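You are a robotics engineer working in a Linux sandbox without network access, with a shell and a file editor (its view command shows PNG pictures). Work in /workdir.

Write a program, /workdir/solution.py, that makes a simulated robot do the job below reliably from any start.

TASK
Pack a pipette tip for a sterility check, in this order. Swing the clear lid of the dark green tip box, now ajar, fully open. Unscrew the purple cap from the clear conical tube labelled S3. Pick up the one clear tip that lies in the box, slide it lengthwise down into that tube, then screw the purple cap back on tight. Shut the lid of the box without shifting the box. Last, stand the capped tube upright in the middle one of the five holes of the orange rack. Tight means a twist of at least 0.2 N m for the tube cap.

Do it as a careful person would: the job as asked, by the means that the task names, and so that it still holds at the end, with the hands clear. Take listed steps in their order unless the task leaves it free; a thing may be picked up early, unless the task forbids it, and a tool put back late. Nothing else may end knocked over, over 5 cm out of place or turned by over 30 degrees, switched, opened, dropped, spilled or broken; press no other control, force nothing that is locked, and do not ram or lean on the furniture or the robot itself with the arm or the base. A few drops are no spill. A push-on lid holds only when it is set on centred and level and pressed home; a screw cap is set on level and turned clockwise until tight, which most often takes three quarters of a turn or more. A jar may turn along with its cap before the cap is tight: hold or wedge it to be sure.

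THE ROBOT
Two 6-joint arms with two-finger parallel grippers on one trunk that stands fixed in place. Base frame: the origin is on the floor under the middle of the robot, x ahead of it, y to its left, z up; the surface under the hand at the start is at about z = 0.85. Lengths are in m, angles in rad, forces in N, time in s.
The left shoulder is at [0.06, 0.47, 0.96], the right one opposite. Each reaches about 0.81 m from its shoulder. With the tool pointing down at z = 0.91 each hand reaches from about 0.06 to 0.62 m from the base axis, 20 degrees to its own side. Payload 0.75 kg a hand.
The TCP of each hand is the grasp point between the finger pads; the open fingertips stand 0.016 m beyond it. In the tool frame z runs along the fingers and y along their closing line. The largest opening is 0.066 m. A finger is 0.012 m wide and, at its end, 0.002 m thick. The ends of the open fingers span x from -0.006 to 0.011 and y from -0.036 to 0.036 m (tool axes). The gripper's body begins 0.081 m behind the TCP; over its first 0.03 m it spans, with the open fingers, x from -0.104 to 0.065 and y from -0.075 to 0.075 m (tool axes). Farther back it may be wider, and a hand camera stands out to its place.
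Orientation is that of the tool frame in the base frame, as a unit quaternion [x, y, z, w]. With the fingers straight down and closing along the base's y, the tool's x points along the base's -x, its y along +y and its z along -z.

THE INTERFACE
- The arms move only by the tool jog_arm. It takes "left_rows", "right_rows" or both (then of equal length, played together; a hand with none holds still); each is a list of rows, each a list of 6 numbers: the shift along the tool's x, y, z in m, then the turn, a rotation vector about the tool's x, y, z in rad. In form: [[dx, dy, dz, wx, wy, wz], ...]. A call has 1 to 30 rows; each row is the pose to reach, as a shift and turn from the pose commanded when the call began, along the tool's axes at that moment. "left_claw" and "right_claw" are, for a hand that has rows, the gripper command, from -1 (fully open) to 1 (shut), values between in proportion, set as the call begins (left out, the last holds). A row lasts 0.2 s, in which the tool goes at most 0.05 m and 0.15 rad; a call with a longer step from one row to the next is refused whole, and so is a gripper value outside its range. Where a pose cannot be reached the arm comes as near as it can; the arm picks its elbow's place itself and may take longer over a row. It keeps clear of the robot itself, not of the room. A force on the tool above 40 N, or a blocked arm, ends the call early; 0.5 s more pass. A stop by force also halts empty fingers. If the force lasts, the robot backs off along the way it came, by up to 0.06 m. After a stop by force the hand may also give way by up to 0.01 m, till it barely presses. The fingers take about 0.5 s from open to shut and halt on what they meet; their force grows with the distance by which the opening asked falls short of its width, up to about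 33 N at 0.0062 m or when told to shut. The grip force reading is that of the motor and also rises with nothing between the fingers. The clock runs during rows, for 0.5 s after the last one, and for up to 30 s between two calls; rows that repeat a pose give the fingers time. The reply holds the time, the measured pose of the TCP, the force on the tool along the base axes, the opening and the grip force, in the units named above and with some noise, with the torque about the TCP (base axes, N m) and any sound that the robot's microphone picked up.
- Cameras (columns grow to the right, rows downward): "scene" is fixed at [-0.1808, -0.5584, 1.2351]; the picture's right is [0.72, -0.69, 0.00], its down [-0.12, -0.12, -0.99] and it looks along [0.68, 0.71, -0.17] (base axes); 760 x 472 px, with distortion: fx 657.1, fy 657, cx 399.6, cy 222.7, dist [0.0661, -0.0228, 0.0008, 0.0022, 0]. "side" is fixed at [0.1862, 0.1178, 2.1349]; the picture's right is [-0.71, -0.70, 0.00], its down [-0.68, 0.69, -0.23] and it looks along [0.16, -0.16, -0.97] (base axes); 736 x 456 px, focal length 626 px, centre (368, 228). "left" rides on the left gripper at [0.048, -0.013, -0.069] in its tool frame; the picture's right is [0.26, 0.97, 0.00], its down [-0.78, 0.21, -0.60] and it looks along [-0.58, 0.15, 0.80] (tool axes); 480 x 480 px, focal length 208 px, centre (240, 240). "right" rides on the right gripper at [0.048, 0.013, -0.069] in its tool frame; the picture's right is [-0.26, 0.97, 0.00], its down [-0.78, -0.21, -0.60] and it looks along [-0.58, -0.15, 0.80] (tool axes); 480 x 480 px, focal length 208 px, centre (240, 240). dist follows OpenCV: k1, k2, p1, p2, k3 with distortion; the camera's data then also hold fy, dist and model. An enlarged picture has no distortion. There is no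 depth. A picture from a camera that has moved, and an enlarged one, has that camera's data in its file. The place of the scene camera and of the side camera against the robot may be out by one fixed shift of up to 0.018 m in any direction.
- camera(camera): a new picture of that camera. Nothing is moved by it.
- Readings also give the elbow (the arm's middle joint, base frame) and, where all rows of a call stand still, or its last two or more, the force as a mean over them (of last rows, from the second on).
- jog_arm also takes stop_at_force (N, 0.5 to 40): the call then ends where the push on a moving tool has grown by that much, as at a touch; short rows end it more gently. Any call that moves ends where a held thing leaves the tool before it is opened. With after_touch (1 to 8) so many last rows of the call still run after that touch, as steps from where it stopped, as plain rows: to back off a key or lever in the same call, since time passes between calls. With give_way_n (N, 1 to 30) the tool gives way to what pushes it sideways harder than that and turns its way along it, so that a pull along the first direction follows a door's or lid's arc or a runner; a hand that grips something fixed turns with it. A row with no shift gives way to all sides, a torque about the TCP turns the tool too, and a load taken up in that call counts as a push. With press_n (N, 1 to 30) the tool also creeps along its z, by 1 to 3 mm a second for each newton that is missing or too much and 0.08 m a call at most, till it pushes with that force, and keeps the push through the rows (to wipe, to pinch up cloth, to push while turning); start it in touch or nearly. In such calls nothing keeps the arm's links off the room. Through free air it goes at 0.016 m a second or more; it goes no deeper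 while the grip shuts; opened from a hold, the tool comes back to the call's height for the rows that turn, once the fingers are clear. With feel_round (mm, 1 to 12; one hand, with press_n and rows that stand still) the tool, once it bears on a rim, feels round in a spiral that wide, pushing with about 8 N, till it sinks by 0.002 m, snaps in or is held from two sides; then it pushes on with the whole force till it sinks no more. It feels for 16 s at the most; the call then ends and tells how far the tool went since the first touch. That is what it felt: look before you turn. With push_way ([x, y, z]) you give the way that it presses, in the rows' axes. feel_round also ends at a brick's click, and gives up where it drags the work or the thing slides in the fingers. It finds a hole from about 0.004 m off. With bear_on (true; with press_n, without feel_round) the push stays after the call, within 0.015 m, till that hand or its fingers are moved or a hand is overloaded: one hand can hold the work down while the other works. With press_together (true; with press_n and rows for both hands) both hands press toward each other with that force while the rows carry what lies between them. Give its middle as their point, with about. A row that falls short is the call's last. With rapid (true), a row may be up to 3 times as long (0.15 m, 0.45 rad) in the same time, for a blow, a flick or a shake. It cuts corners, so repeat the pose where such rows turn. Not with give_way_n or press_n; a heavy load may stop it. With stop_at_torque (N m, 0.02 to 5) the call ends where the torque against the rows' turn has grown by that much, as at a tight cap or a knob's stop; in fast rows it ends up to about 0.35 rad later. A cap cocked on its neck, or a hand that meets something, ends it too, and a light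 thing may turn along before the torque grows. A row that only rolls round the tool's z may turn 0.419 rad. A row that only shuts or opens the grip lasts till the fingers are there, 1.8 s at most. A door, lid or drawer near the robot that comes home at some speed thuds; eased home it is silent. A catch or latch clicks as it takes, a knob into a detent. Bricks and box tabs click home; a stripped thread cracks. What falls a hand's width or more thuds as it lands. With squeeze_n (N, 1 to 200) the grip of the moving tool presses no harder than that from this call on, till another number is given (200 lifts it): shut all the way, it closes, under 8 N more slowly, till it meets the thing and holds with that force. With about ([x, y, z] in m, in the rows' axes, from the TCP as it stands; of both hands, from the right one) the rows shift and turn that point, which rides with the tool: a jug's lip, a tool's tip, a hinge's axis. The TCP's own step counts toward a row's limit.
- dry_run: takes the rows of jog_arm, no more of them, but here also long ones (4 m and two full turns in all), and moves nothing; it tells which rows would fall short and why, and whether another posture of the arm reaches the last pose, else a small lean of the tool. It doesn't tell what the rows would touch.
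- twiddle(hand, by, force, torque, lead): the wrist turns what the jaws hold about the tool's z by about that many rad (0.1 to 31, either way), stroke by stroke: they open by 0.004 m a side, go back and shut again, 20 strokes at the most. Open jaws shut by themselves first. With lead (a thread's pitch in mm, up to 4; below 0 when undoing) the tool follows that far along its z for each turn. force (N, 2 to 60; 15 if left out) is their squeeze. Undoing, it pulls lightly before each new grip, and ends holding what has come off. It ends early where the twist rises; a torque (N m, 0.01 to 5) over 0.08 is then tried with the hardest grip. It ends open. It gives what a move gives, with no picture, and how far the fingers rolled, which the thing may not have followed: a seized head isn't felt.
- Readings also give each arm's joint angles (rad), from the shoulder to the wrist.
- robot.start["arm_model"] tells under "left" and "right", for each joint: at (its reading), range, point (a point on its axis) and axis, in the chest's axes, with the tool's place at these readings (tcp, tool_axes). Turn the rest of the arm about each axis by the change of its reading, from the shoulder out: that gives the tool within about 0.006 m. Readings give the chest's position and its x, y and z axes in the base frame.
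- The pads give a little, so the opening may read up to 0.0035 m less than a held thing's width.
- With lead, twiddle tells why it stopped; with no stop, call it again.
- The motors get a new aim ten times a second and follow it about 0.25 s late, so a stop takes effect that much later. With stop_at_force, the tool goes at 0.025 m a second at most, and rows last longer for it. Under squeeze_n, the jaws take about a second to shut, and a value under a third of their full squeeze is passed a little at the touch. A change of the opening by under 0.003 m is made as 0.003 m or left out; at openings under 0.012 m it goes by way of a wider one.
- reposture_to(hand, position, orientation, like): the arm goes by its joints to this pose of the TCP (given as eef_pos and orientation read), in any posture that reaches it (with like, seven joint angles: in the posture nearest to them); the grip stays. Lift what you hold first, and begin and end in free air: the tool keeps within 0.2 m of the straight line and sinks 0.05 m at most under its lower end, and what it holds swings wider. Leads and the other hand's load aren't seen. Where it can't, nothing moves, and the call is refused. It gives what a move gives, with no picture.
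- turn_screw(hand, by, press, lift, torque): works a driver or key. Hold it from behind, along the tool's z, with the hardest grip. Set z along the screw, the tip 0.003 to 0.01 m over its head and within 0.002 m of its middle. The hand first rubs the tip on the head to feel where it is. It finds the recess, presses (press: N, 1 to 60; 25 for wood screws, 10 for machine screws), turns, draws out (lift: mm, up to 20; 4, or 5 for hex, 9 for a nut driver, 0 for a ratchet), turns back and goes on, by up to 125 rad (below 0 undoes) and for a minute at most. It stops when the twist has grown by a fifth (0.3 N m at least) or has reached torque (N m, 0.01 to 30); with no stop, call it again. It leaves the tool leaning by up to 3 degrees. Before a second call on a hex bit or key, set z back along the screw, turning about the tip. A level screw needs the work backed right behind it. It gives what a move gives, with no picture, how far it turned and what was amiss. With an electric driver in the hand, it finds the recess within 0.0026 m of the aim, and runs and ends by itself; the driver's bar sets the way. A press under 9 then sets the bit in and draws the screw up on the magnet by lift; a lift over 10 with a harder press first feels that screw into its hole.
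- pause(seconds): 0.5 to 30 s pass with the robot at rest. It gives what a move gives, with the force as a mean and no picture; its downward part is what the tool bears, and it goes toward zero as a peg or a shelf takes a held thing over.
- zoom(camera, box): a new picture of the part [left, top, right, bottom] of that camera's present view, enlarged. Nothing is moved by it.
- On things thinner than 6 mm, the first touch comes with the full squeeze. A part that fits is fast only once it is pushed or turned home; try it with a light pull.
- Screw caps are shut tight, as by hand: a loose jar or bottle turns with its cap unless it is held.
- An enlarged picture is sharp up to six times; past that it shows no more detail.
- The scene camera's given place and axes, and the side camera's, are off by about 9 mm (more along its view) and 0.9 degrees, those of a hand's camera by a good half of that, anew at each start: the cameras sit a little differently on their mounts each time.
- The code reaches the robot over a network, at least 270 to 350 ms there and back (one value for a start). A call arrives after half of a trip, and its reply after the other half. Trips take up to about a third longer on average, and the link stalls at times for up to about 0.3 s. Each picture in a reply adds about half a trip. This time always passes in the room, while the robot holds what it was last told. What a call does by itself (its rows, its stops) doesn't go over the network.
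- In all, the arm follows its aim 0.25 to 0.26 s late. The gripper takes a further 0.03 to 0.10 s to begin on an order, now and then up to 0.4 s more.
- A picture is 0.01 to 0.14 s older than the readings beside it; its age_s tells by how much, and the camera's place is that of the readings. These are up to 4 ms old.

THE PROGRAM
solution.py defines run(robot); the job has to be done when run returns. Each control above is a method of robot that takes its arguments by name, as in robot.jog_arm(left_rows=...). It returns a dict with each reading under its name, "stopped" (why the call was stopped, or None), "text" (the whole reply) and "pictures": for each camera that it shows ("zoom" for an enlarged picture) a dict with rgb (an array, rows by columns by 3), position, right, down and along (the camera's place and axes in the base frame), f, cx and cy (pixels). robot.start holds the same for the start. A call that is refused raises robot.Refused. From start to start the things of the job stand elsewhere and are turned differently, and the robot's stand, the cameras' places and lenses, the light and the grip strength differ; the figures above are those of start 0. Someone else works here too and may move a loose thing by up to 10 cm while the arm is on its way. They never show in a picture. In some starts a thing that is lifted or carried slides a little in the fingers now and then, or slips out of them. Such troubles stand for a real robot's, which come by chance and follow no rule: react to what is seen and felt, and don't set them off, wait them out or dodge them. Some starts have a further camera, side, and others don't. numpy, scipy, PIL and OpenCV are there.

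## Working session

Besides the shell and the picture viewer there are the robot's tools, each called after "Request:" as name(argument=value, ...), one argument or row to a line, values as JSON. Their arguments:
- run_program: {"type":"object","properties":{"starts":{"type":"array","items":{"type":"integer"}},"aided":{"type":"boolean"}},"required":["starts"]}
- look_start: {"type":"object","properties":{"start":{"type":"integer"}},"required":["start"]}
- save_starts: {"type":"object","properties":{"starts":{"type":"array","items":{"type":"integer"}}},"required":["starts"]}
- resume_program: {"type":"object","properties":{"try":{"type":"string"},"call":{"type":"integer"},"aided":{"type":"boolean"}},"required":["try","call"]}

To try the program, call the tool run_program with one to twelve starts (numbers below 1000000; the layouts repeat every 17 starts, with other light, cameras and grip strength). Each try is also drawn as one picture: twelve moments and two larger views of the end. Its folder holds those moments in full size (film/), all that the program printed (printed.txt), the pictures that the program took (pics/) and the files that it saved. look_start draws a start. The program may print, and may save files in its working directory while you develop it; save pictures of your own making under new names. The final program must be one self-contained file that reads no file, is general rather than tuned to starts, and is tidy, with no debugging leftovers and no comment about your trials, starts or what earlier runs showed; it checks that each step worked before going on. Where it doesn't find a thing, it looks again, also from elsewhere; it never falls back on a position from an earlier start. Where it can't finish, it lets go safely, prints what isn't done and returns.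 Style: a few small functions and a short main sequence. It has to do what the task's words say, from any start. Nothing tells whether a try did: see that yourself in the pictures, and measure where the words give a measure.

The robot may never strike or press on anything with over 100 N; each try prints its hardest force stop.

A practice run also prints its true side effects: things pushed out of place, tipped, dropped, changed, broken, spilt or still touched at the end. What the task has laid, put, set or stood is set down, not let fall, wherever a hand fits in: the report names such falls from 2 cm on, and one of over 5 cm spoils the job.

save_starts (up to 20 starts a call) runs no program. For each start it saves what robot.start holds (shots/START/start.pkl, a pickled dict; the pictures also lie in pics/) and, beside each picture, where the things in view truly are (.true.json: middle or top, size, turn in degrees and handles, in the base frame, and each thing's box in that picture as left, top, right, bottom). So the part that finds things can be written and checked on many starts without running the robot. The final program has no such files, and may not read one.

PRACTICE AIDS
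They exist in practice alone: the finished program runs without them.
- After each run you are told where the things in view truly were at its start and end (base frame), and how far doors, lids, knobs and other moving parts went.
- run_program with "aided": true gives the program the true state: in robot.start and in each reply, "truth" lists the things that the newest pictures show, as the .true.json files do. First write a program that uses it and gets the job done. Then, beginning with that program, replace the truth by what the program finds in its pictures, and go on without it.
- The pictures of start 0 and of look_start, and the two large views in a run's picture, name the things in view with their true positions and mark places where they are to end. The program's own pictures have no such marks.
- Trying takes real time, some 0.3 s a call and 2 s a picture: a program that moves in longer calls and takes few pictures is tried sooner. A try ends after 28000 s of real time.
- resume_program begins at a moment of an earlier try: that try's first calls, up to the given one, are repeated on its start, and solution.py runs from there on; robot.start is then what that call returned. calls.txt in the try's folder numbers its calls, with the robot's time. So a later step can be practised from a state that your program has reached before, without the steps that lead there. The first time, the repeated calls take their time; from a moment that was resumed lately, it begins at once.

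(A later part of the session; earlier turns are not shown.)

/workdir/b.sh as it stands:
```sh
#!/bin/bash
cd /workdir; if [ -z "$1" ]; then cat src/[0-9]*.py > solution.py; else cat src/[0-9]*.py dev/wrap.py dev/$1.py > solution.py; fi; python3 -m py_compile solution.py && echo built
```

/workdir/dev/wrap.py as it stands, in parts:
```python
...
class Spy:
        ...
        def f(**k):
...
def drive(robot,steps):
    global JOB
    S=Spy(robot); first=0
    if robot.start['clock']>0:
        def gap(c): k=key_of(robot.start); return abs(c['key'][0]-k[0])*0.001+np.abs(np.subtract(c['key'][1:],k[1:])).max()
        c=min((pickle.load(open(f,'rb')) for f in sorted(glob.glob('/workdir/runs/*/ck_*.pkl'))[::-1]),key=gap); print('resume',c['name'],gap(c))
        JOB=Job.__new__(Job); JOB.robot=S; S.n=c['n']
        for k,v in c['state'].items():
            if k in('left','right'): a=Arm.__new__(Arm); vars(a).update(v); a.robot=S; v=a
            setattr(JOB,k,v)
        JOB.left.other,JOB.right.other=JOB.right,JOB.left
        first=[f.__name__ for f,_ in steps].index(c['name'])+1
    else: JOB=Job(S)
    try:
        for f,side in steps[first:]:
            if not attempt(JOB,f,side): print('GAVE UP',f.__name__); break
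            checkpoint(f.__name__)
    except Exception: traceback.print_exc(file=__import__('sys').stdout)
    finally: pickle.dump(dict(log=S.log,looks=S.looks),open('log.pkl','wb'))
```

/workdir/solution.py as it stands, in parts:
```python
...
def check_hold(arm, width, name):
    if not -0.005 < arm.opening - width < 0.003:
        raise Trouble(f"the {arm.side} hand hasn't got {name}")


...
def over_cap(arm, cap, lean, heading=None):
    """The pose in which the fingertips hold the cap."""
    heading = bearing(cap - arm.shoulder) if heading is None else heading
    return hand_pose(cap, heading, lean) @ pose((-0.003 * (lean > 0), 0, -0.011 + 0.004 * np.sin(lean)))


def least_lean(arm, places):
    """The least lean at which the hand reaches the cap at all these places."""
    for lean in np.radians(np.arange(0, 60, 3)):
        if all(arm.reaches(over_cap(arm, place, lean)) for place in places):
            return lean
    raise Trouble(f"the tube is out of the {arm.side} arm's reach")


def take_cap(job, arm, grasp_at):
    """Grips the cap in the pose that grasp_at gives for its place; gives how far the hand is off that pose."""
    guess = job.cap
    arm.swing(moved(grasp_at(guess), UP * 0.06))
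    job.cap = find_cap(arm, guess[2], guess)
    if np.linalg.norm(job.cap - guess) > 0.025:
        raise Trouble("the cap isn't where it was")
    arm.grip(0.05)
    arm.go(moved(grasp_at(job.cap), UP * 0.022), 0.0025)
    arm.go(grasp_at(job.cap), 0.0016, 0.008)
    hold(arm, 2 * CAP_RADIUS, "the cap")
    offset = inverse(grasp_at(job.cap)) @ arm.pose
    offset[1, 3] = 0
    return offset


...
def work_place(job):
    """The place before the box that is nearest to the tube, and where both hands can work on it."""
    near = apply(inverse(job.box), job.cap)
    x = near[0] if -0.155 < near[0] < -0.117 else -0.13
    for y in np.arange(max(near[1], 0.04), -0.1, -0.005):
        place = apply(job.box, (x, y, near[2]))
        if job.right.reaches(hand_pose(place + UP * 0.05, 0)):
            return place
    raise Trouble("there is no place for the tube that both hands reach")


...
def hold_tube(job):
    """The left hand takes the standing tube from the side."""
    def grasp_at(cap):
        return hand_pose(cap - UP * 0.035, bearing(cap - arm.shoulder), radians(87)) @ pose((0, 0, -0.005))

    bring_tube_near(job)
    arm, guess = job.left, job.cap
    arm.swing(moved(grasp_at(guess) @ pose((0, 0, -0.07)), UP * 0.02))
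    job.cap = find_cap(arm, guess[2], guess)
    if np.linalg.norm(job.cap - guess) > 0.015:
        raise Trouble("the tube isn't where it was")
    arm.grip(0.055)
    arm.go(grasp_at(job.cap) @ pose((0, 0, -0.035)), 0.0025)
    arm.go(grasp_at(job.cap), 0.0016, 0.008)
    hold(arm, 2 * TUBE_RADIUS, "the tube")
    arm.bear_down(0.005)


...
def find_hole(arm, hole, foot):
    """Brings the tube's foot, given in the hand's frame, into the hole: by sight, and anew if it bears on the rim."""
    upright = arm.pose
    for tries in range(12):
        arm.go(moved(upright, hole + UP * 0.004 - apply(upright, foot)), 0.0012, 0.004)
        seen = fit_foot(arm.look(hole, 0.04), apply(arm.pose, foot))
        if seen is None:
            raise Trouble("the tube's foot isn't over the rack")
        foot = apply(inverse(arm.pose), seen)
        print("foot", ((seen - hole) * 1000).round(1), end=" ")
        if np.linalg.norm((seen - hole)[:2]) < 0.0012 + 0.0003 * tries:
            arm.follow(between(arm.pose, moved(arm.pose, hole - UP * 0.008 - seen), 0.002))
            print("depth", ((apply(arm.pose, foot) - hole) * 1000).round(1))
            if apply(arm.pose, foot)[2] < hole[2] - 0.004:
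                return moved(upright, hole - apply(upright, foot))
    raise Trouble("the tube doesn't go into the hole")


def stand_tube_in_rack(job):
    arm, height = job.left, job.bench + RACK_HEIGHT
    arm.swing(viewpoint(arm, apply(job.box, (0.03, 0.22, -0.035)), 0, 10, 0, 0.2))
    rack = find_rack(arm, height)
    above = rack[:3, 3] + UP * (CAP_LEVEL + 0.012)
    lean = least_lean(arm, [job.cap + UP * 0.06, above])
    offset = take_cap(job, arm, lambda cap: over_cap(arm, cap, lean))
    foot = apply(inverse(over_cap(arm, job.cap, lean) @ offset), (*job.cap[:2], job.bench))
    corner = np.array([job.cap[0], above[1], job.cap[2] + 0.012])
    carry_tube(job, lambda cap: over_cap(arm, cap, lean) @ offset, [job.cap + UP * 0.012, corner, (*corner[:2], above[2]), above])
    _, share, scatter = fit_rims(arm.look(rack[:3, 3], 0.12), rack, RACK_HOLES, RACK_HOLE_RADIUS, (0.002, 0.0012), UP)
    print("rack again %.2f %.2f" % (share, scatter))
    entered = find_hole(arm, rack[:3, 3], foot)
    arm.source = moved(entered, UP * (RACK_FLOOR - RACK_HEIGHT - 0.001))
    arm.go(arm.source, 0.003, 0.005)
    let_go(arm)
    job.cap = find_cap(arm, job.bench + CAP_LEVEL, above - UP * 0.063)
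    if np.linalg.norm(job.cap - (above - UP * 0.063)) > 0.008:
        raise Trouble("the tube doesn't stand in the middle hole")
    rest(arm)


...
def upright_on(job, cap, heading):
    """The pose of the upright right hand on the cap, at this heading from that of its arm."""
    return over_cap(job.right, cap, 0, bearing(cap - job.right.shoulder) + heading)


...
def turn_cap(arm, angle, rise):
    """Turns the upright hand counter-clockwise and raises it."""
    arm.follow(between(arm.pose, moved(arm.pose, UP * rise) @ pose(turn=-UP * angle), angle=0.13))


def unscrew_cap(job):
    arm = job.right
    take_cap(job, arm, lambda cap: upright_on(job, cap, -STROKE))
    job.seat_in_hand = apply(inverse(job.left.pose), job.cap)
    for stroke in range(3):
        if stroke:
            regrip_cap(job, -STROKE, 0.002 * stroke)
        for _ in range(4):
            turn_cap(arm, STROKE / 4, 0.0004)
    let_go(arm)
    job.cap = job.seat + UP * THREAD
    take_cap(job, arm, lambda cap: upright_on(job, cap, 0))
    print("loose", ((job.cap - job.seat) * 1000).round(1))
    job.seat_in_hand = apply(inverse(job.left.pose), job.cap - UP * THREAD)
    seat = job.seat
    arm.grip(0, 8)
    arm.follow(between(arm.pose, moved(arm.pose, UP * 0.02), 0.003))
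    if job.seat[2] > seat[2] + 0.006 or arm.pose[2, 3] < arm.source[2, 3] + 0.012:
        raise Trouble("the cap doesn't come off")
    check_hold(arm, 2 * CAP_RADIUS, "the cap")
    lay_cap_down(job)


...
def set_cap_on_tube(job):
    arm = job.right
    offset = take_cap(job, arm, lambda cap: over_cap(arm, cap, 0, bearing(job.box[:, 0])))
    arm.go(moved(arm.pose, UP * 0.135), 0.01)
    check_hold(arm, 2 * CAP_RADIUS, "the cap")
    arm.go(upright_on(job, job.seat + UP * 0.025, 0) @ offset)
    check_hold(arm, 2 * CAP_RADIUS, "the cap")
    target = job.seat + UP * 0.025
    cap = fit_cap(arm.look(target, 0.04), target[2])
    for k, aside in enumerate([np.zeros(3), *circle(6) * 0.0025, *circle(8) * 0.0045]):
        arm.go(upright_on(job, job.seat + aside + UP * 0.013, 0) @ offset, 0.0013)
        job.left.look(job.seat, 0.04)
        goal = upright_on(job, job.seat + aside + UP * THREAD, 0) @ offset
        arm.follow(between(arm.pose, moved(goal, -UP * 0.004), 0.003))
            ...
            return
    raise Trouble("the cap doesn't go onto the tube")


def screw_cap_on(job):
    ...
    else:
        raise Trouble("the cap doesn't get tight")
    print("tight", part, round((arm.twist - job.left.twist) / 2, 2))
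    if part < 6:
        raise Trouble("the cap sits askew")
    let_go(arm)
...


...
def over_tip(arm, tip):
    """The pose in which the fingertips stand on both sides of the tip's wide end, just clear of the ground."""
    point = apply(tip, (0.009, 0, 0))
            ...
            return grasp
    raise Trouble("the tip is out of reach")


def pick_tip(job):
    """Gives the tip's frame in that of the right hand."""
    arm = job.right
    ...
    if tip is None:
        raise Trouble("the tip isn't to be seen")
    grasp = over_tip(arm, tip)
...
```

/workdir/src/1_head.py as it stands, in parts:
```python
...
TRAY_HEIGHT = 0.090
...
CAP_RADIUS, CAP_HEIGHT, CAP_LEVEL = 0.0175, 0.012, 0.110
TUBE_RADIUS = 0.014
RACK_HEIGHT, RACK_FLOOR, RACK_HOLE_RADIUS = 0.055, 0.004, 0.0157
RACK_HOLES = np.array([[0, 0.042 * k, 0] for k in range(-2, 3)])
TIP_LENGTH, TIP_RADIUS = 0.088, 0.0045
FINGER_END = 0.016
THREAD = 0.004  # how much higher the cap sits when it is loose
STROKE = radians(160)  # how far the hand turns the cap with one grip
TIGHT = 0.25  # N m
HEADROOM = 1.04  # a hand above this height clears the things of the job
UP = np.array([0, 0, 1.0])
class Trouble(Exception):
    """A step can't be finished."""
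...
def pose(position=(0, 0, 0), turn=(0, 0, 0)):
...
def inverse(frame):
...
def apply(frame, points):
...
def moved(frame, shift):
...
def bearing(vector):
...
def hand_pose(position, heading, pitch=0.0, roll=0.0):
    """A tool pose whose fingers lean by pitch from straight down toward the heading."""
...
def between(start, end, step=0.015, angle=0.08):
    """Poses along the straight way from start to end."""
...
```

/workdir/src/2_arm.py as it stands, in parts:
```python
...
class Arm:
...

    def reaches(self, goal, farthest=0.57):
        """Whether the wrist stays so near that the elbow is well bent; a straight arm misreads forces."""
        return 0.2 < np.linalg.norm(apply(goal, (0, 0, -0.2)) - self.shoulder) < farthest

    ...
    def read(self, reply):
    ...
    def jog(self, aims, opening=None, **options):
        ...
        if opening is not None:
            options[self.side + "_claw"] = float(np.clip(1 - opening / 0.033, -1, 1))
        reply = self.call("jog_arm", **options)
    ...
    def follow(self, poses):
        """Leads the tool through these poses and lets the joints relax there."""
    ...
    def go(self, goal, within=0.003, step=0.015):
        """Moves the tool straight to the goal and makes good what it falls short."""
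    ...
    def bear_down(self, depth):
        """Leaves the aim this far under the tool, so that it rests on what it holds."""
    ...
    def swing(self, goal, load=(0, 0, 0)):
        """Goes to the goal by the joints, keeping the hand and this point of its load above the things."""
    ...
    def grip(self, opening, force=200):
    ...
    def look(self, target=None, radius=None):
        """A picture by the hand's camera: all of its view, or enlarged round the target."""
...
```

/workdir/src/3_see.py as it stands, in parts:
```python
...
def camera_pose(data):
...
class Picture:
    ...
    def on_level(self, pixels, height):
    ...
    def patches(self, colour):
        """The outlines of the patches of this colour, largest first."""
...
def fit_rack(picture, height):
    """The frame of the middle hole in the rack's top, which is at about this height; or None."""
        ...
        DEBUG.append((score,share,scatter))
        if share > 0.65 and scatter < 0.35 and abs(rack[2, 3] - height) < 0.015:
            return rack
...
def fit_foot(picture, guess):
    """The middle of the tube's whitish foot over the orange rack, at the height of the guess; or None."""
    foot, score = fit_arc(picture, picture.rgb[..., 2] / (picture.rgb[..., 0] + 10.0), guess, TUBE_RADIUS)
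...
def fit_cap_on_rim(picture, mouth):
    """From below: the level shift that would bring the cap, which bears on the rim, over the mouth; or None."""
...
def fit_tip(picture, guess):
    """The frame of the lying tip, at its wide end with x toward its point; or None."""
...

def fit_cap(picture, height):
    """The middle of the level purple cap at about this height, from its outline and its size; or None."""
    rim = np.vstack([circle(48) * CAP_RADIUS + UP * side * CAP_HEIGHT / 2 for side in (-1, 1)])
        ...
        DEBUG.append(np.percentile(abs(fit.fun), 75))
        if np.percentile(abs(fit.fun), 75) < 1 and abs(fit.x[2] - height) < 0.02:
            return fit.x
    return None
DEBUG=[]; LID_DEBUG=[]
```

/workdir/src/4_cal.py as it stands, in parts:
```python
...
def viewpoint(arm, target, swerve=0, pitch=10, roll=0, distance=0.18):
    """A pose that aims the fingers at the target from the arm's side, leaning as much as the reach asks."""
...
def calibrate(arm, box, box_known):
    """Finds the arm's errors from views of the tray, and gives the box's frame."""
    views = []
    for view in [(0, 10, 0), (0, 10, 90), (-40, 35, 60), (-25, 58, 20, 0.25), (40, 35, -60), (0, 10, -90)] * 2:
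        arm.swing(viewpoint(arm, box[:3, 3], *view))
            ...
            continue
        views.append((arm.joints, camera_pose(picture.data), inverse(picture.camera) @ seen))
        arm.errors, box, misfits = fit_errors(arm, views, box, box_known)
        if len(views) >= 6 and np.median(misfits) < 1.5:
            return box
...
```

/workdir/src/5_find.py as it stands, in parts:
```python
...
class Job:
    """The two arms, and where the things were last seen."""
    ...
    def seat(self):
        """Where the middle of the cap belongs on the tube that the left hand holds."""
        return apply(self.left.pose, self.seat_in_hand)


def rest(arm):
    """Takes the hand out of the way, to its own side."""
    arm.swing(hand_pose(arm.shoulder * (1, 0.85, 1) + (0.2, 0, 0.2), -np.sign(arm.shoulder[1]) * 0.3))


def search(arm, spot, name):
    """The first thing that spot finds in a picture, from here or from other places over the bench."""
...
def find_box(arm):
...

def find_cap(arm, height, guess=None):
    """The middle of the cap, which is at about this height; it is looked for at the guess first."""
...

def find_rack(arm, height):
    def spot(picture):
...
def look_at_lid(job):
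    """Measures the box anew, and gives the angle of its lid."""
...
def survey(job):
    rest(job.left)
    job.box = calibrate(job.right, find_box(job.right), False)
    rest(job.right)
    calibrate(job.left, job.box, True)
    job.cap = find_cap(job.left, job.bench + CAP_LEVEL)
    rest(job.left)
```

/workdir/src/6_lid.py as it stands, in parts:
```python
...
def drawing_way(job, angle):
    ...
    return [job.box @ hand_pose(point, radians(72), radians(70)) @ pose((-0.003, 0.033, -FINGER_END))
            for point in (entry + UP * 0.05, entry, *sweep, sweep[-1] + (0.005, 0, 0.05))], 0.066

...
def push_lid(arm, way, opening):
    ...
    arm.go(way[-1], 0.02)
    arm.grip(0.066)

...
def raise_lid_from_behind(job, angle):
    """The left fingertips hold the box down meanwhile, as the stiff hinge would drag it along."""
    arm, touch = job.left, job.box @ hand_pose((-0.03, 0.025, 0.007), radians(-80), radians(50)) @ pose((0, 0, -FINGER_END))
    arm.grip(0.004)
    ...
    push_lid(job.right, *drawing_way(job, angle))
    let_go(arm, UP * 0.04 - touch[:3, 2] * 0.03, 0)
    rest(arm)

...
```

```bash
cd /workdir; cp -r src old/src_016; cat > src/7_tube.py <<'E'
# ---------------------------------------------------------------- taking hold and letting go

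def hold(arm, width, name, force=200):
    arm.source = arm.pose
    arm.grip(0, force)
    check_hold(arm, width, name)


def check_hold(arm, width, name):
    if not -0.005 < arm.opening - width < 0.003:
        raise Trouble(f"the {arm.side} hand hasn't got {name}")


def let_go(arm, back=UP * 0.06):
    """Opens the fingers a little, draws them back by this shift and opens them fully."""
    arm.grip(arm.opening + 0.018)
    arm.source = None
    arm.go(moved(arm.pose, back), 0.02)
    arm.grip(OPEN)


def over_cap(arm, cap, lean, heading=None):
    """The pose in which the fingertips hold the cap."""
    heading = bearing(cap - arm.shoulder) if heading is None else heading
    return hand_pose(cap, heading, lean) @ pose((-0.003 * (lean > 0), 0, -0.011 + 0.004 * np.sin(lean)))


def least_lean(arm, places):
    """The least lean at which the hand reaches the cap at all these places."""
    for lean in np.radians(np.arange(0, 60, 3)):
        if all(arm.reaches(over_cap(arm, place, lean)) for place in places):
            return lean
    raise Trouble(f"the tube is out of the {arm.side} arm's reach")


def take_cap(job, arm, grasp_at):
    """Grips the cap in the pose that grasp_at gives for its place; gives how far the hand is off that pose."""
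    arm.swing(moved(grasp_at(job.cap), UP * 0.06))
    sight_cap(job, arm)
    arm.grip(0.05)
    arm.go(moved(grasp_at(job.cap), UP * 0.022), 0.0025)
    arm.go(grasp_at(job.cap), 0.0016, 0.008)
    hold(arm, 2 * CAP_RADIUS, "the cap")
    offset = inverse(grasp_at(job.cap)) @ arm.pose
    offset[1, 3] = 0
    return offset


# ---------------------------------------------------------------- the tube

def work_place(job):
    """The place before the box that is nearest to the tube, and where both hands can work on it."""
    near = apply(inverse(job.box), job.cap)
    x = near[0] if -0.155 < near[0] < -0.117 else -0.13
    for y in np.arange(max(near[1], 0.04), -0.1, -0.005):
        place = apply(job.box, (x, y, near[2]))
        if job.right.reaches(hand_pose(place + UP * 0.05, 0)):
            return place
    raise Trouble("there is no place for the tube that both hands reach")


def carry_tube(arm, hand_at, corners):
    """Takes the tube, which is held by its cap, through these places of the cap."""
    for corner in corners:
        arm.follow(between(arm.pose, hand_at(corner), 0.01))
        check_hold(arm, 2 * CAP_RADIUS, "the tube")


def bring_tube_near(job):
    arm, place = job.left, work_place(job)
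    lean = least_lean(arm, [job.cap + UP * 0.06, place + UP * 0.06])
    if np.linalg.norm(place - job.cap) < 0.008:
        arm.swing(moved(over_cap(arm, job.cap, lean), UP * 0.06))
        return sight_cap(job, arm, 0.008)
    offset = take_cap(job, arm, lambda cap: over_cap(arm, cap, lean))
    place[2] = job.cap[2]

    def hand_at(cap):
        return over_cap(arm, cap, lean) @ offset

    carry_tube(arm, hand_at, np.array([job.cap, (place[0], *job.cap[1:]), place]) + UP * 0.012)
    arm.go(hand_at(place + UP * 0.006), 0.002, 0.004)
    arm.go(hand_at(place - UP * 0.001), 0.003, 0.002)
    job.cap = place
    let_go(arm)
    sight_cap(job, arm)


def hold_tube(job):
    """The left hand takes the standing tube from the side."""
    def grasp_at(cap):
        return hand_pose(cap - UP * 0.035, bearing(cap - arm.shoulder), radians(87)) @ pose((0, 0, -0.005))

    arm = job.left
    bring_tube_near(job)
    arm.swing(moved(grasp_at(job.cap) @ pose((0, 0, -0.07)), UP * 0.02))
    sight_cap(job, arm, 0.015)
    arm.grip(0.055)
    arm.go(grasp_at(job.cap) @ pose((0, 0, -0.035)), 0.0025)
    arm.go(grasp_at(job.cap), 0.0016, 0.008)
    hold(arm, 2 * TUBE_RADIUS, "the tube")
    arm.bear_down(0.005)
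    job.seat = job.cap


def release_tube(job):
    arm = job.left
    arm.follow(between(arm.pose, moved(arm.pose, UP * (arm.source[2, 3] - arm.pose[2, 3] - 0.001)), 0.002))
    job.cap, job.seat_in_hand = job.seat, None
    let_go(arm, arm.pose[:3, 2] * -0.06)
    rest(arm)


def find_hole(arm, hole, foot):
    """Brings the tube's foot, given in the hand's frame, into the hole: by sight, and anew if it bears on the rim."""
    upright = arm.pose
    for tries in range(12):
        arm.go(moved(upright, hole + UP * 0.004 - apply(upright, foot)), 0.0012, 0.004)
        seen = fit_foot(arm.look(hole, 0.04), apply(arm.pose, foot))
        if seen is None:
            raise Trouble("the tube's foot isn't over the rack")
        foot = apply(inverse(arm.pose), seen)
        if np.linalg.norm((seen - hole)[:2]) < 0.0012 + 0.0003 * tries:
            arm.follow(between(arm.pose, moved(arm.pose, hole - UP * 0.008 - seen), 0.002))
            print("depth", tries, ((apply(arm.pose, foot) - hole) * 1000).round(1))  # DEV
            if apply(arm.pose, foot)[2] < hole[2] - 0.004:
                return moved(upright, hole - apply(upright, foot))
    raise Trouble("the tube doesn't go into the hole")


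def put_tube_in_rack(job, rack):
    """Carries the tube low over the bench as far as the way is free, and lowers it into the middle hole."""
    arm, above = job.left, rack[:3, 3] + UP * (CAP_LEVEL + 0.012)
    lean = least_lean(arm, [job.cap + UP * 0.06, above])
    offset = take_cap(job, arm, lambda cap: over_cap(arm, cap, lean))
    foot = apply(inverse(over_cap(arm, job.cap, lean) @ offset), job.cap - UP * CAP_LEVEL)
    lifted = job.cap + UP * 0.012
    corner = lifted + (0, above[1] - lifted[1], 0) if lifted[0] < apply(rack, RACK_HOLES)[:, 0].min() - 0.05 else lifted
    carry_tube(arm, lambda cap: over_cap(arm, cap, lean) @ offset, [lifted, corner, (*corner[:2], above[2]), above])
    seen = fit_rack(arm.look(rack[:3, 3], 0.12), rack[2, 3])
    print("rack again", np.round(DEBUG[-1], 2))  # DEV
    if seen is None or np.linalg.norm((seen - rack)[:3, 3]) > 0.01:
        raise Trouble("the rack isn't where it was")
    arm.source = moved(find_hole(arm, rack[:3, 3], foot), UP * (RACK_FLOOR - RACK_HEIGHT - 0.001))
    job.cap = rack[:3, 3] + UP * IN_RACK
    arm.go(arm.source, 0.003, 0.005)
    let_go(arm)


def stand_tube_in_rack(job):
    arm = job.left
    arm.swing(viewpoint(arm, apply(job.box, (0.03, 0.22, -0.035)), 0, 10, 0, 0.2))
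    rack = find_rack(arm, job.bench + RACK_HEIGHT)
    if np.linalg.norm(rack[:3, 3] + UP * IN_RACK - job.cap) > 0.008:
        put_tube_in_rack(job, rack)
    else:
        arm.swing(viewpoint(arm, job.cap, 0, 10, 0, 0.08))
    sight_cap(job, arm)
    if np.linalg.norm(rack[:3, 3] + UP * IN_RACK - job.cap) > 0.008:
        raise Trouble("the tube doesn't stand in the middle hole")
    rest(arm)


# ---------------------------------------------------------------- the cap

def upright_on(job, cap, heading=0):
    """The pose of the upright right hand on the cap, at this heading from that of its arm."""
    return over_cap(job.right, cap, 0, bearing(cap - job.right.shoulder) + heading)


def regrip_cap(job, heading, height):
    job.right.grip(0.046)
    job.right.go(upright_on(job, job.seat + UP * height, heading), 0.002)
    hold(job.right, 2 * CAP_RADIUS, "the cap")


def turn_cap(arm, angle, rise):
    """Turns the upright hand counter-clockwise and raises it."""
    arm.follow(between(arm.pose, moved(arm.pose, UP * rise) @ pose(turn=-UP * angle), angle=0.13))


def loosen_cap(job):
    job.cap = job.seat
    take_cap(job, job.right, lambda cap: upright_on(job, cap, -STROKE))
    job.seat = job.cap
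    for stroke in range(3):
        if stroke:
            regrip_cap(job, -STROKE, 0.002 * stroke)
        for _ in range(4):
            turn_cap(job.right, STROKE / 4, 0.0004)
    let_go(job.right)


def lift_cap_off(job):
    """Pulls with a light grip, which slips before the tube is lifted."""
    arm, job.cap = job.right, job.seat + UP * THREAD
    take_cap(job, arm, lambda cap: upright_on(job, cap))
    job.seat = seat = job.cap - UP * THREAD
    arm.grip(0, 8)
    arm.follow(between(arm.pose, moved(arm.pose, UP * 0.02), 0.003))
    if job.seat[2] > seat[2] + 0.006 or arm.pose[2, 3] < arm.source[2, 3] + 0.012:
        raise Trouble("the cap doesn't come off")
    arm.grip(0)
    check_hold(arm, 2 * CAP_RADIUS, "the cap")


def lay_cap_down(job):
    arm = job.right
    job.cap = apply(job.box, (-0.135, apply(inverse(job.box), job.seat)[1] - 0.14, CAP_HEIGHT / 2 - TRAY_HEIGHT))
    arm.source = goal = over_cap(arm, job.cap, 0, bearing(job.box[:, 0]))
    arm.go(moved(goal, UP * 0.135), 0.01)
    arm.go(moved(goal, UP * 0.015))
    arm.go(goal, 0.002, 0.004)
    let_go(arm)
    sight_cap(job, arm)


def unscrew_cap(job):
    """Does nothing if the cap is off already."""
    if job.cap[2] > job.bench + CAP_LEVEL / 2:
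        loosen_cap(job)
        lift_cap_off(job)
        lay_cap_down(job)


def set_cap_on_tube(job):
    """Touches the rim off centre, looks from below where the mouth is, and sets the cap on till it sinks past the rim."""
    arm = job.right
    offset = take_cap(job, arm, lambda cap: over_cap(arm, cap, 0, bearing(job.box[:, 0])))
    arm.go(moved(arm.pose, UP * 0.135), 0.01)
    arm.go(upright_on(job, job.seat + UP * 0.025) @ offset)
    aim, rim = moved(upright_on(job, job.seat + UP * 0.008) @ offset, job.left.pose[:3, 2] * -0.005), None
    for _ in range(9):
        check_hold(arm, 2 * CAP_RADIUS, "the cap")
        arm.go(moved(aim, UP * 0.005), 0.0013)
        arm.follow(between(arm.pose, moved(aim, -UP * 0.007), 0.003))
        print("poke", ((arm.pose - aim)[:3, 3] * 1000).round(1), end=" ")  # DEV
        if rim is not None and arm.pose[2, 3] < rim - 0.0025:
            arm.source, job.cap = arm.pose, job.seat
            return
        rim = arm.pose[2, 3] if rim is None else max(rim, arm.pose[2, 3])
        shift = fit_cap_on_rim(job.left.look(job.seat, 0.04), job.seat + UP * 0.003)
        print("shift", shift if shift is None else (shift[:2] * 1000).round(1), np.round(DEBUG[-1], 1), end=" ")  # DEV
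        if shift is None:
            raise Trouble("the cap isn't over the tube")
        arm.follow(between(arm.pose, moved(arm.pose, UP * 0.005), 0.003))
        aim[:3, 3] = *(arm.pose[:2, 3] * 0 + touch[:2] + shift[:2]), rim
    raise Trouble("the cap doesn't go onto the tube")


def screw_cap_on(job):
    arm = job.right
    unscrew_cap(job)
    set_cap_on_tube(job)
    for part in range(25):
        if part and part % 5 == 0:
            regrip_cap(job, 0, THREAD * max(1 - part / 11, 0))
        turn_cap(arm, -STROKE / 5, -0.0015 if part < 5 else -0.0005)
        if (arm.twist - job.left.twist) / 2 > TIGHT:
            break
    else:
        raise Trouble("the cap doesn't get tight")
    print("tight", part, round((arm.twist - job.left.twist) / 2, 2))  # DEV
    if part < 7:
        raise Trouble("the cap sits askew")
    let_go(arm)
    rest(arm)


# ---------------------------------------------------------------- the tip

def over_tip(arm, tip):
    """The pose in which the fingertips stand on both sides of the tip's wide end, just clear of the ground."""
    point = apply(tip, (0.009, 0, 0))
    for lean in np.radians(np.arange(0, 40, 2)):
        hand = hand_pose(point, bearing(point - arm.shoulder), lean)
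        hand = hand @ pose(turn=UP * bearing(tip[:3, 0] @ hand[:3, :3]))
        depth = TIP_RADIUS - 0.0008 - abs(hand[2, :2]) @ (0.005, 0.009)
        grasp = hand @ pose((-0.003, 0, depth - FINGER_END))
        if arm.reaches(grasp):
            return grasp
    raise Trouble("the tip is out of reach")


def pick_tip(job):
    """Gives the tip's frame in that of the right hand."""
    arm = job.right
    look_at_lid(job)
    tip = job.box @ pose((-0.02, 0, TIP_RADIUS), -UP * np.pi / 2)
    arm.swing(over_tip(arm, tip) @ pose((0, 0, -0.08)))
    guess = apply(tip, (TIP_LENGTH / 2, 0, 0))
    tip = fit_tip(arm.look(guess, 0.08), guess)
    if tip is None:
        raise Trouble("the tip isn't to be seen")
    grasp = over_tip(arm, tip)
    arm.grip(0.018)
    arm.go(grasp @ pose((0, 0, -0.015)), 0.002)
    arm.go(grasp, 0.0012, 0.005)
    hold(arm, 2 * TIP_RADIUS, "the tip", 12)
    held = inverse(arm.pose) @ tip
    arm.go(arm.pose @ pose((0, 0, -0.04)), 0.01, 0.008)
    check_hold(arm, 2 * TIP_RADIUS, "the tip")
    return pose(held[:3, 3] * (1, 0, 1), (0, np.arctan2(-held[2, 0], held[0, 0]), 0))


def look_into_tube(job):
    rest(job.right)
    return job.left.look(job.seat - UP * 0.025, 0.04)


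def pack_tip(job):
    empty = look_into_tube(job)
    arm, held = job.right, pick_tip(job)

    def with_point_at(height):
        end = job.seat + UP * (0.003 + height + TIP_LENGTH)
        return hand_pose(end, bearing(end - arm.shoulder), np.pi / 2) @ inverse(held)

    job.held = held  # DEV
    arm.swing(with_point_at(0.03), apply(held, (TIP_LENGTH, 0, 0)))
    arm.go(with_point_at(0.02), 0.002)
    check_hold(arm, 2 * TIP_RADIUS, "the tip")
    arm.go(with_point_at(0.026 - TIP_LENGTH), 0.0025, 0.008)
    check_hold(arm, 2 * TIP_RADIUS, "the tip")
    let_go(arm, UP * 0.02 - arm.pose[:3, 2] * 0.05)
    look_into_tube(job)

E
python3 - <<'E'
s=open('/workdir/src/7_tube.py').read()
s=s.replace('''        print("poke", ((arm.pose - aim)[:3, 3] * 1000).round(1), end=" ")  # DEV
        if rim is not None and arm.pose[2, 3] < rim - 0.0025:
''','''        touch = arm.pose[:3, 3]
        print("poke", ((arm.pose - aim)[:3, 3] * 1000).round(1), end=" ")  # DEV
        if touch[2] < rim - 0.0025:
''').replace('''        rim = arm.pose[2, 3] if rim is None else max(rim, arm.pose[2, 3])
''','''        rim = max(rim, touch[2])
''').replace("* -0.005), None","* -0.005), 0").replace("aim[:3, 3] = *(arm.pose[:2, 3] * 0 + touch[:2] + shift[:2]), rim","aim[:3, 3] = *(touch + shift)[:2], rim")
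open('/workdir/src/7_tube.py','w').write(s)

s=open('/workdir/src/1_head.py').read()
s=s.replace('''TIP_LENGTH, TIP_RADIUS''','''IN_RACK = RACK_FLOOR + CAP_LEVEL - RACK_HEIGHT  # how far the cap of the racked tube is over the rack
TIP_LENGTH, TIP_RADIUS''').replace('FINGER_END = 0.016','FINGER_END, OPEN = 0.016, 0.066')
open('/workdir/src/1_head.py','w').write(s)

s=open('/workdir/src/2_arm.py').read()
s=s.replace("np.linalg.norm(apply(goal, (0, 0, -0.2)) - self.shoulder) < farthest","np.linalg.norm(apply(goal, (0, 0, -0.2)) - self.errors[6:9] - self.shoulder) < 0.57").replace("def reaches(self, goal, farthest=0.57)","def reaches(self, goal)")
s=s.replace("1 - opening / 0.033","1 - 2 * opening / OPEN")
open('/workdir/src/2_arm.py','w').write(s)

s=open('/workdir/src/3_see.py').read()
s=s.replace("if share > 0.65 and scatter < 0.35 and","if share > 0.48 and scatter < 0.27 and")
open('/workdir/src/3_see.py','w').write(s)

s=open('/workdir/src/4_cal.py').read()
s=s.replace('''    views = []
    for view in''','''    views, arm.errors = [], np.zeros(15)
    for view in''')
s=s.replace('''        views.append((arm.joints, camera_pose(picture.data), inverse(picture.camera) @ seen))
''','''        views = views[-5:] + [(arm.joints, camera_pose(picture.data), inverse(picture.camera) @ seen)]
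''').replace("if len(views) >= 6 and np.median(misfits) < 1.5:","if len(views) == 6 and np.median(misfits) < 1.5 and misfits.max() < 4:")
open('/workdir/src/4_cal.py','w').write(s)

s=open('/workdir/src/5_find.py').read()
s=s.replace('''        return apply(self.left.pose, self.seat_in_hand)
''','''        return apply(self.left.pose, self.seat_in_hand)

    @seat.setter
    def seat(self, place):
        self.seat_in_hand = apply(inverse(self.left.pose), place)
''')
s=s.replace('''-np.sign(arm.shoulder[1]) * 0.3))
''','''-np.sign(arm.shoulder[1]) * 0.3))
    if arm.opening < OPEN - 0.003:
        arm.grip(OPEN)
''')
a=s.index('def find_cap'); b=s.index('def find_rack')
s=s[:a]+'''def find_cap(arm, height):
    """The middle of the cap, which is at about this height."""
    def spot(picture):
        for outline in picture.patches(purple)[:3]:
            cap = fit_cap(arm.look(picture.on_level(outline.mean(0), height), 0.04), height)
            if cap is not None:
                return cap
        return None

    return search(arm, spot, "the purple cap")


def sight_cap(job, arm, within=0.025):
    """Measures the cap from where the hand is. If it isn't near its place, it is found for the next try."""
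    guess = job.cap
    cap = fit_cap(arm.look(guess, 0.04), guess[2])
    job.cap = find_cap(arm, guess[2]) if cap is None else cap
    if cap is None or np.linalg.norm(cap - guess) > within:
        raise Trouble("the cap isn't where it was")


'''+s[b:]
s=s.replace('''    rest(job.left)
    job.box = calibrate(job.right, find_box(job.right), False)
''','''    rest(job.left)
    job.box = box = calibrate(job.right, find_box(job.right), False)
''').replace('''    job.cap = find_cap(job.left, job.bench + CAP_LEVEL)
    rest(job.left)
''','''    job.cap = find_cap(job.left, job.bench + CAP_LEVEL)
    rest(job.left)
    look_at_lid(job)
    print("box again", ((job.box - box)[:3, 3] * 1000).round(1))  # DEV
    if np.linalg.norm((job.box - box)[:3, 3]) > 0.008:
        raise Trouble("the tip box has moved")
''')
open('/workdir/src/5_find.py','w').write(s)

s=open('/workdir/src/6_lid.py').read()
s=s.replace("hand_pose((-0.03, 0.025, 0.007), radians(-80), radians(50))","hand_pose((-0.03, 0.042, 0.007), radians(-80), radians(56))")
s=s.replace('''    let_go(arm, UP * 0.04 - touch[:3, 2] * 0.03, 0)
''','''    arm.follow(between(moved(arm.pose, UP * 0.002), moved(arm.pose, UP * 0.03), 0.005))
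''').replace("arm.grip(0.066)","arm.grip(OPEN)").replace("], 0.066","], OPEN")
open('/workdir/src/6_lid.py','w').write(s)
E
cat > src/8_main.py <<'E'
# ---------------------------------------------------------------- the job

def back_off(arm):
    """Sets down what the hand still holds where it belongs, and takes the hand away."""
    if arm.source is not None and arm.opening > 0.003:
        if np.linalg.norm(arm.pose[:2, 3] - arm.source[:2, 3]) > 0.01:
            arm.follow(between(arm.pose, moved(arm.pose, UP * 0.05)))
            arm.swing(moved(arm.source, UP * 0.06), (0, 0, CAP_LEVEL))
        arm.follow(between(arm.pose, arm.source, 0.005))
    back = UP * 0.04 - arm.pose[:3, 2] * 0.03
    if arm.source is not None:
        let_go(arm, back)
    elif arm.pose[2, 3] < HEADROOM:
        arm.follow(between(arm.pose, moved(arm.pose, back)))
    rest(arm)


def make_room(job):
    """Takes the hands away, all but one that steadies the tube."""
    back_off(job.right)
    if job.seat_in_hand is None:
        back_off(job.left)


def attempt(job, step):
    """Whether the step gets done in a few tries."""
    for tries in range(5):
        try:
            if tries:
                make_room(job)
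            step(job)
            return True
        except (Trouble, job.robot.Refused) as trouble:
            print(f"{step.__name__}: {trouble}")
    return False


STEPS = [survey, open_lid, hold_tube, unscrew_cap, pack_tip, screw_cap_on, release_tube, shut_lid, stand_tube_in_rack]


def run(robot):
    job = Job(robot)
    for done, step in enumerate(STEPS):
        if not attempt(job, step):
            print("Not done:", ", ".join(left.__name__.replace("_", " ") for left in STEPS[done:]))
            job.seat_in_hand = None
            attempt(job, make_room)
            return
E
python3 - <<'E'
s=open('/workdir/dev/wrap.py').read()
s=s.replace("first=[f.__name__ for f,_ in steps]","first=[f.__name__ for f in steps]").replace("for f,side in steps[first:]:","for f in steps[first:]:").replace("if not attempt(JOB,f,side): print('GAVE UP',f.__name__); break","if not attempt(JOB,f): print('GAVE UP',f.__name__); JOB.seat_in_hand=None; attempt(JOB,make_room); break")
open('/workdir/dev/wrap.py','w').write(s)
E
./b.sh x5; python3 -m pyflakes solution.py 2>/dev/null | head; grep -n "find_cap\|0\.066" src/*.py
```

```text
built
src/1_head.py:26:FINGER_END, OPEN = 0.016, 0.066
src/2_arm.py:8:    OUTLINE = [(0, -0.036, FINGER_END), (0, 0.036, FINGER_END), (0.066, 0, -0.078), (-0.125, 0, -0.1), (0.04, 0, -0.2),
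src/5_find.py:61:def find_cap(arm, height):
src/5_find.py:77:    job.cap = find_cap(arm, guess[2]) if cap is None else cap
src/5_find.py:114:    job.cap = find_cap(job.left, job.bench + CAP_LEVEL)
```

```bash
cd /workdir; python3 - <<'E'
s=open('/workdir/src/7_tube.py').read()
s=s.replace('''def let_go(arm, back=UP * 0.06):
    """Opens the fingers a little, draws them back by this shift and opens them fully."""
    arm.grip(arm.opening + 0.018)
    arm.source = None
    arm.go(moved(arm.pose, back), 0.02)
    arm.grip(OPEN)
''','''def draw_back(arm):
    arm.go(moved(arm.pose, UP * 0.008) @ pose((0, 0, -0.055)), 0.02)


def let_go(arm):
    """Opens the fingers a little, draws them back and opens them fully."""
    arm.grip(arm.opening + 0.018)
    arm.source = None
    draw_back(arm)
    arm.grip(OPEN)


def back_off(arm):
    """Sets down what the hand still holds where it belongs, and takes the hand away."""
    if arm.source is not None and arm.opening > 0.003:
        if np.linalg.norm(arm.pose[:2, 3] - arm.source[:2, 3]) > 0.015:
            arm.follow(between(arm.pose, moved(arm.pose, UP * 0.07)))
            arm.swing(moved(arm.source, UP * 0.06), (0, 0, CAP_LEVEL))
        arm.follow(between(arm.pose, arm.source, 0.004))
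    if arm.source is not None:
        let_go(arm)
    elif arm.pose[2, 3] < HEADROOM:
        draw_back(arm)
    rest(arm)
''')
a=s.index('def release_tube'); b=s.index('def find_hole')
s=s[:a]+'''def release_tube(job):
    job.seat_in_hand = None
    back_off(job.left)


'''+s[b:]
s=s.replace("let_go(arm, UP * 0.02 - arm.pose[:3, 2] * 0.05)","let_go(arm)")
s=s.replace('''        raise Trouble("the cap sits askew")
    let_go(arm)
''','''        raise Trouble("the cap sits askew")
    job.cap = job.seat
    let_go(arm)
''')
s=s.replace("job.cap - UP * CAP_LEVEL)","(*job.cap[:2], max(job.bench, job.cap[2] - CAP_LEVEL)))")
open('/workdir/src/7_tube.py','w').write(s)
s=open('/workdir/src/8_main.py').read()
a=s.index('def back_off'); b=s.index('def make_room'); s=s[:a]+s[b:]
open('/workdir/src/8_main.py','w').write(s)

s=open('/workdir/src/3_see.py').read()
s=s.replace('''def fit_cap(picture, height):
    """The middle of the level purple cap at about this height, from its outline and its size; or None."""''','''def fit_cap(picture, bench):
    """The middle of the level purple cap on the tube or on the bench, from its outline and its size; or None."""''')
s=s.replace("abs(fit.x[2] - height) < 0.02:\n            return fit.x","min(abs(fit.x[2] - bench - (CAP_HEIGHT / 2, CAP_LEVEL))) < 0.02:\n            return fit.x")
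s=s.replace("fit.x[2] - bench - (CAP_HEIGHT / 2, CAP_LEVEL)","fit.x[2] - bench - np.array([CAP_HEIGHT / 2, CAP_LEVEL])")
open('/workdir/src/3_see.py','w').write(s)
s=open('/workdir/src/5_find.py').read()
s=s.replace('''def find_cap(arm, height):
    """The middle of the cap, which is at about this height."""
''','''def find_cap(arm, bench):
''').replace("cap = fit_cap(arm.look(picture.on_level(outline.mean(0), height), 0.04), height)","cap = fit_cap(arm.look(picture.on_level(outline.mean(0), bench + CAP_LEVEL), 0.04), bench)")
s=s.replace('''    cap = fit_cap(arm.look(guess, 0.04), guess[2])
    job.cap = find_cap(arm, guess[2]) if cap is None else cap
''','''    cap = fit_cap(arm.look(guess, 0.04), job.bench)
    job.cap = find_cap(arm, job.bench) if cap is None else cap
''').replace("find_cap(job.left, job.bench + CAP_LEVEL)","find_cap(job.left, job.bench)")
open('/workdir/src/5_find.py','w').write(s)
E
./b.sh x5
```

```text
built
```

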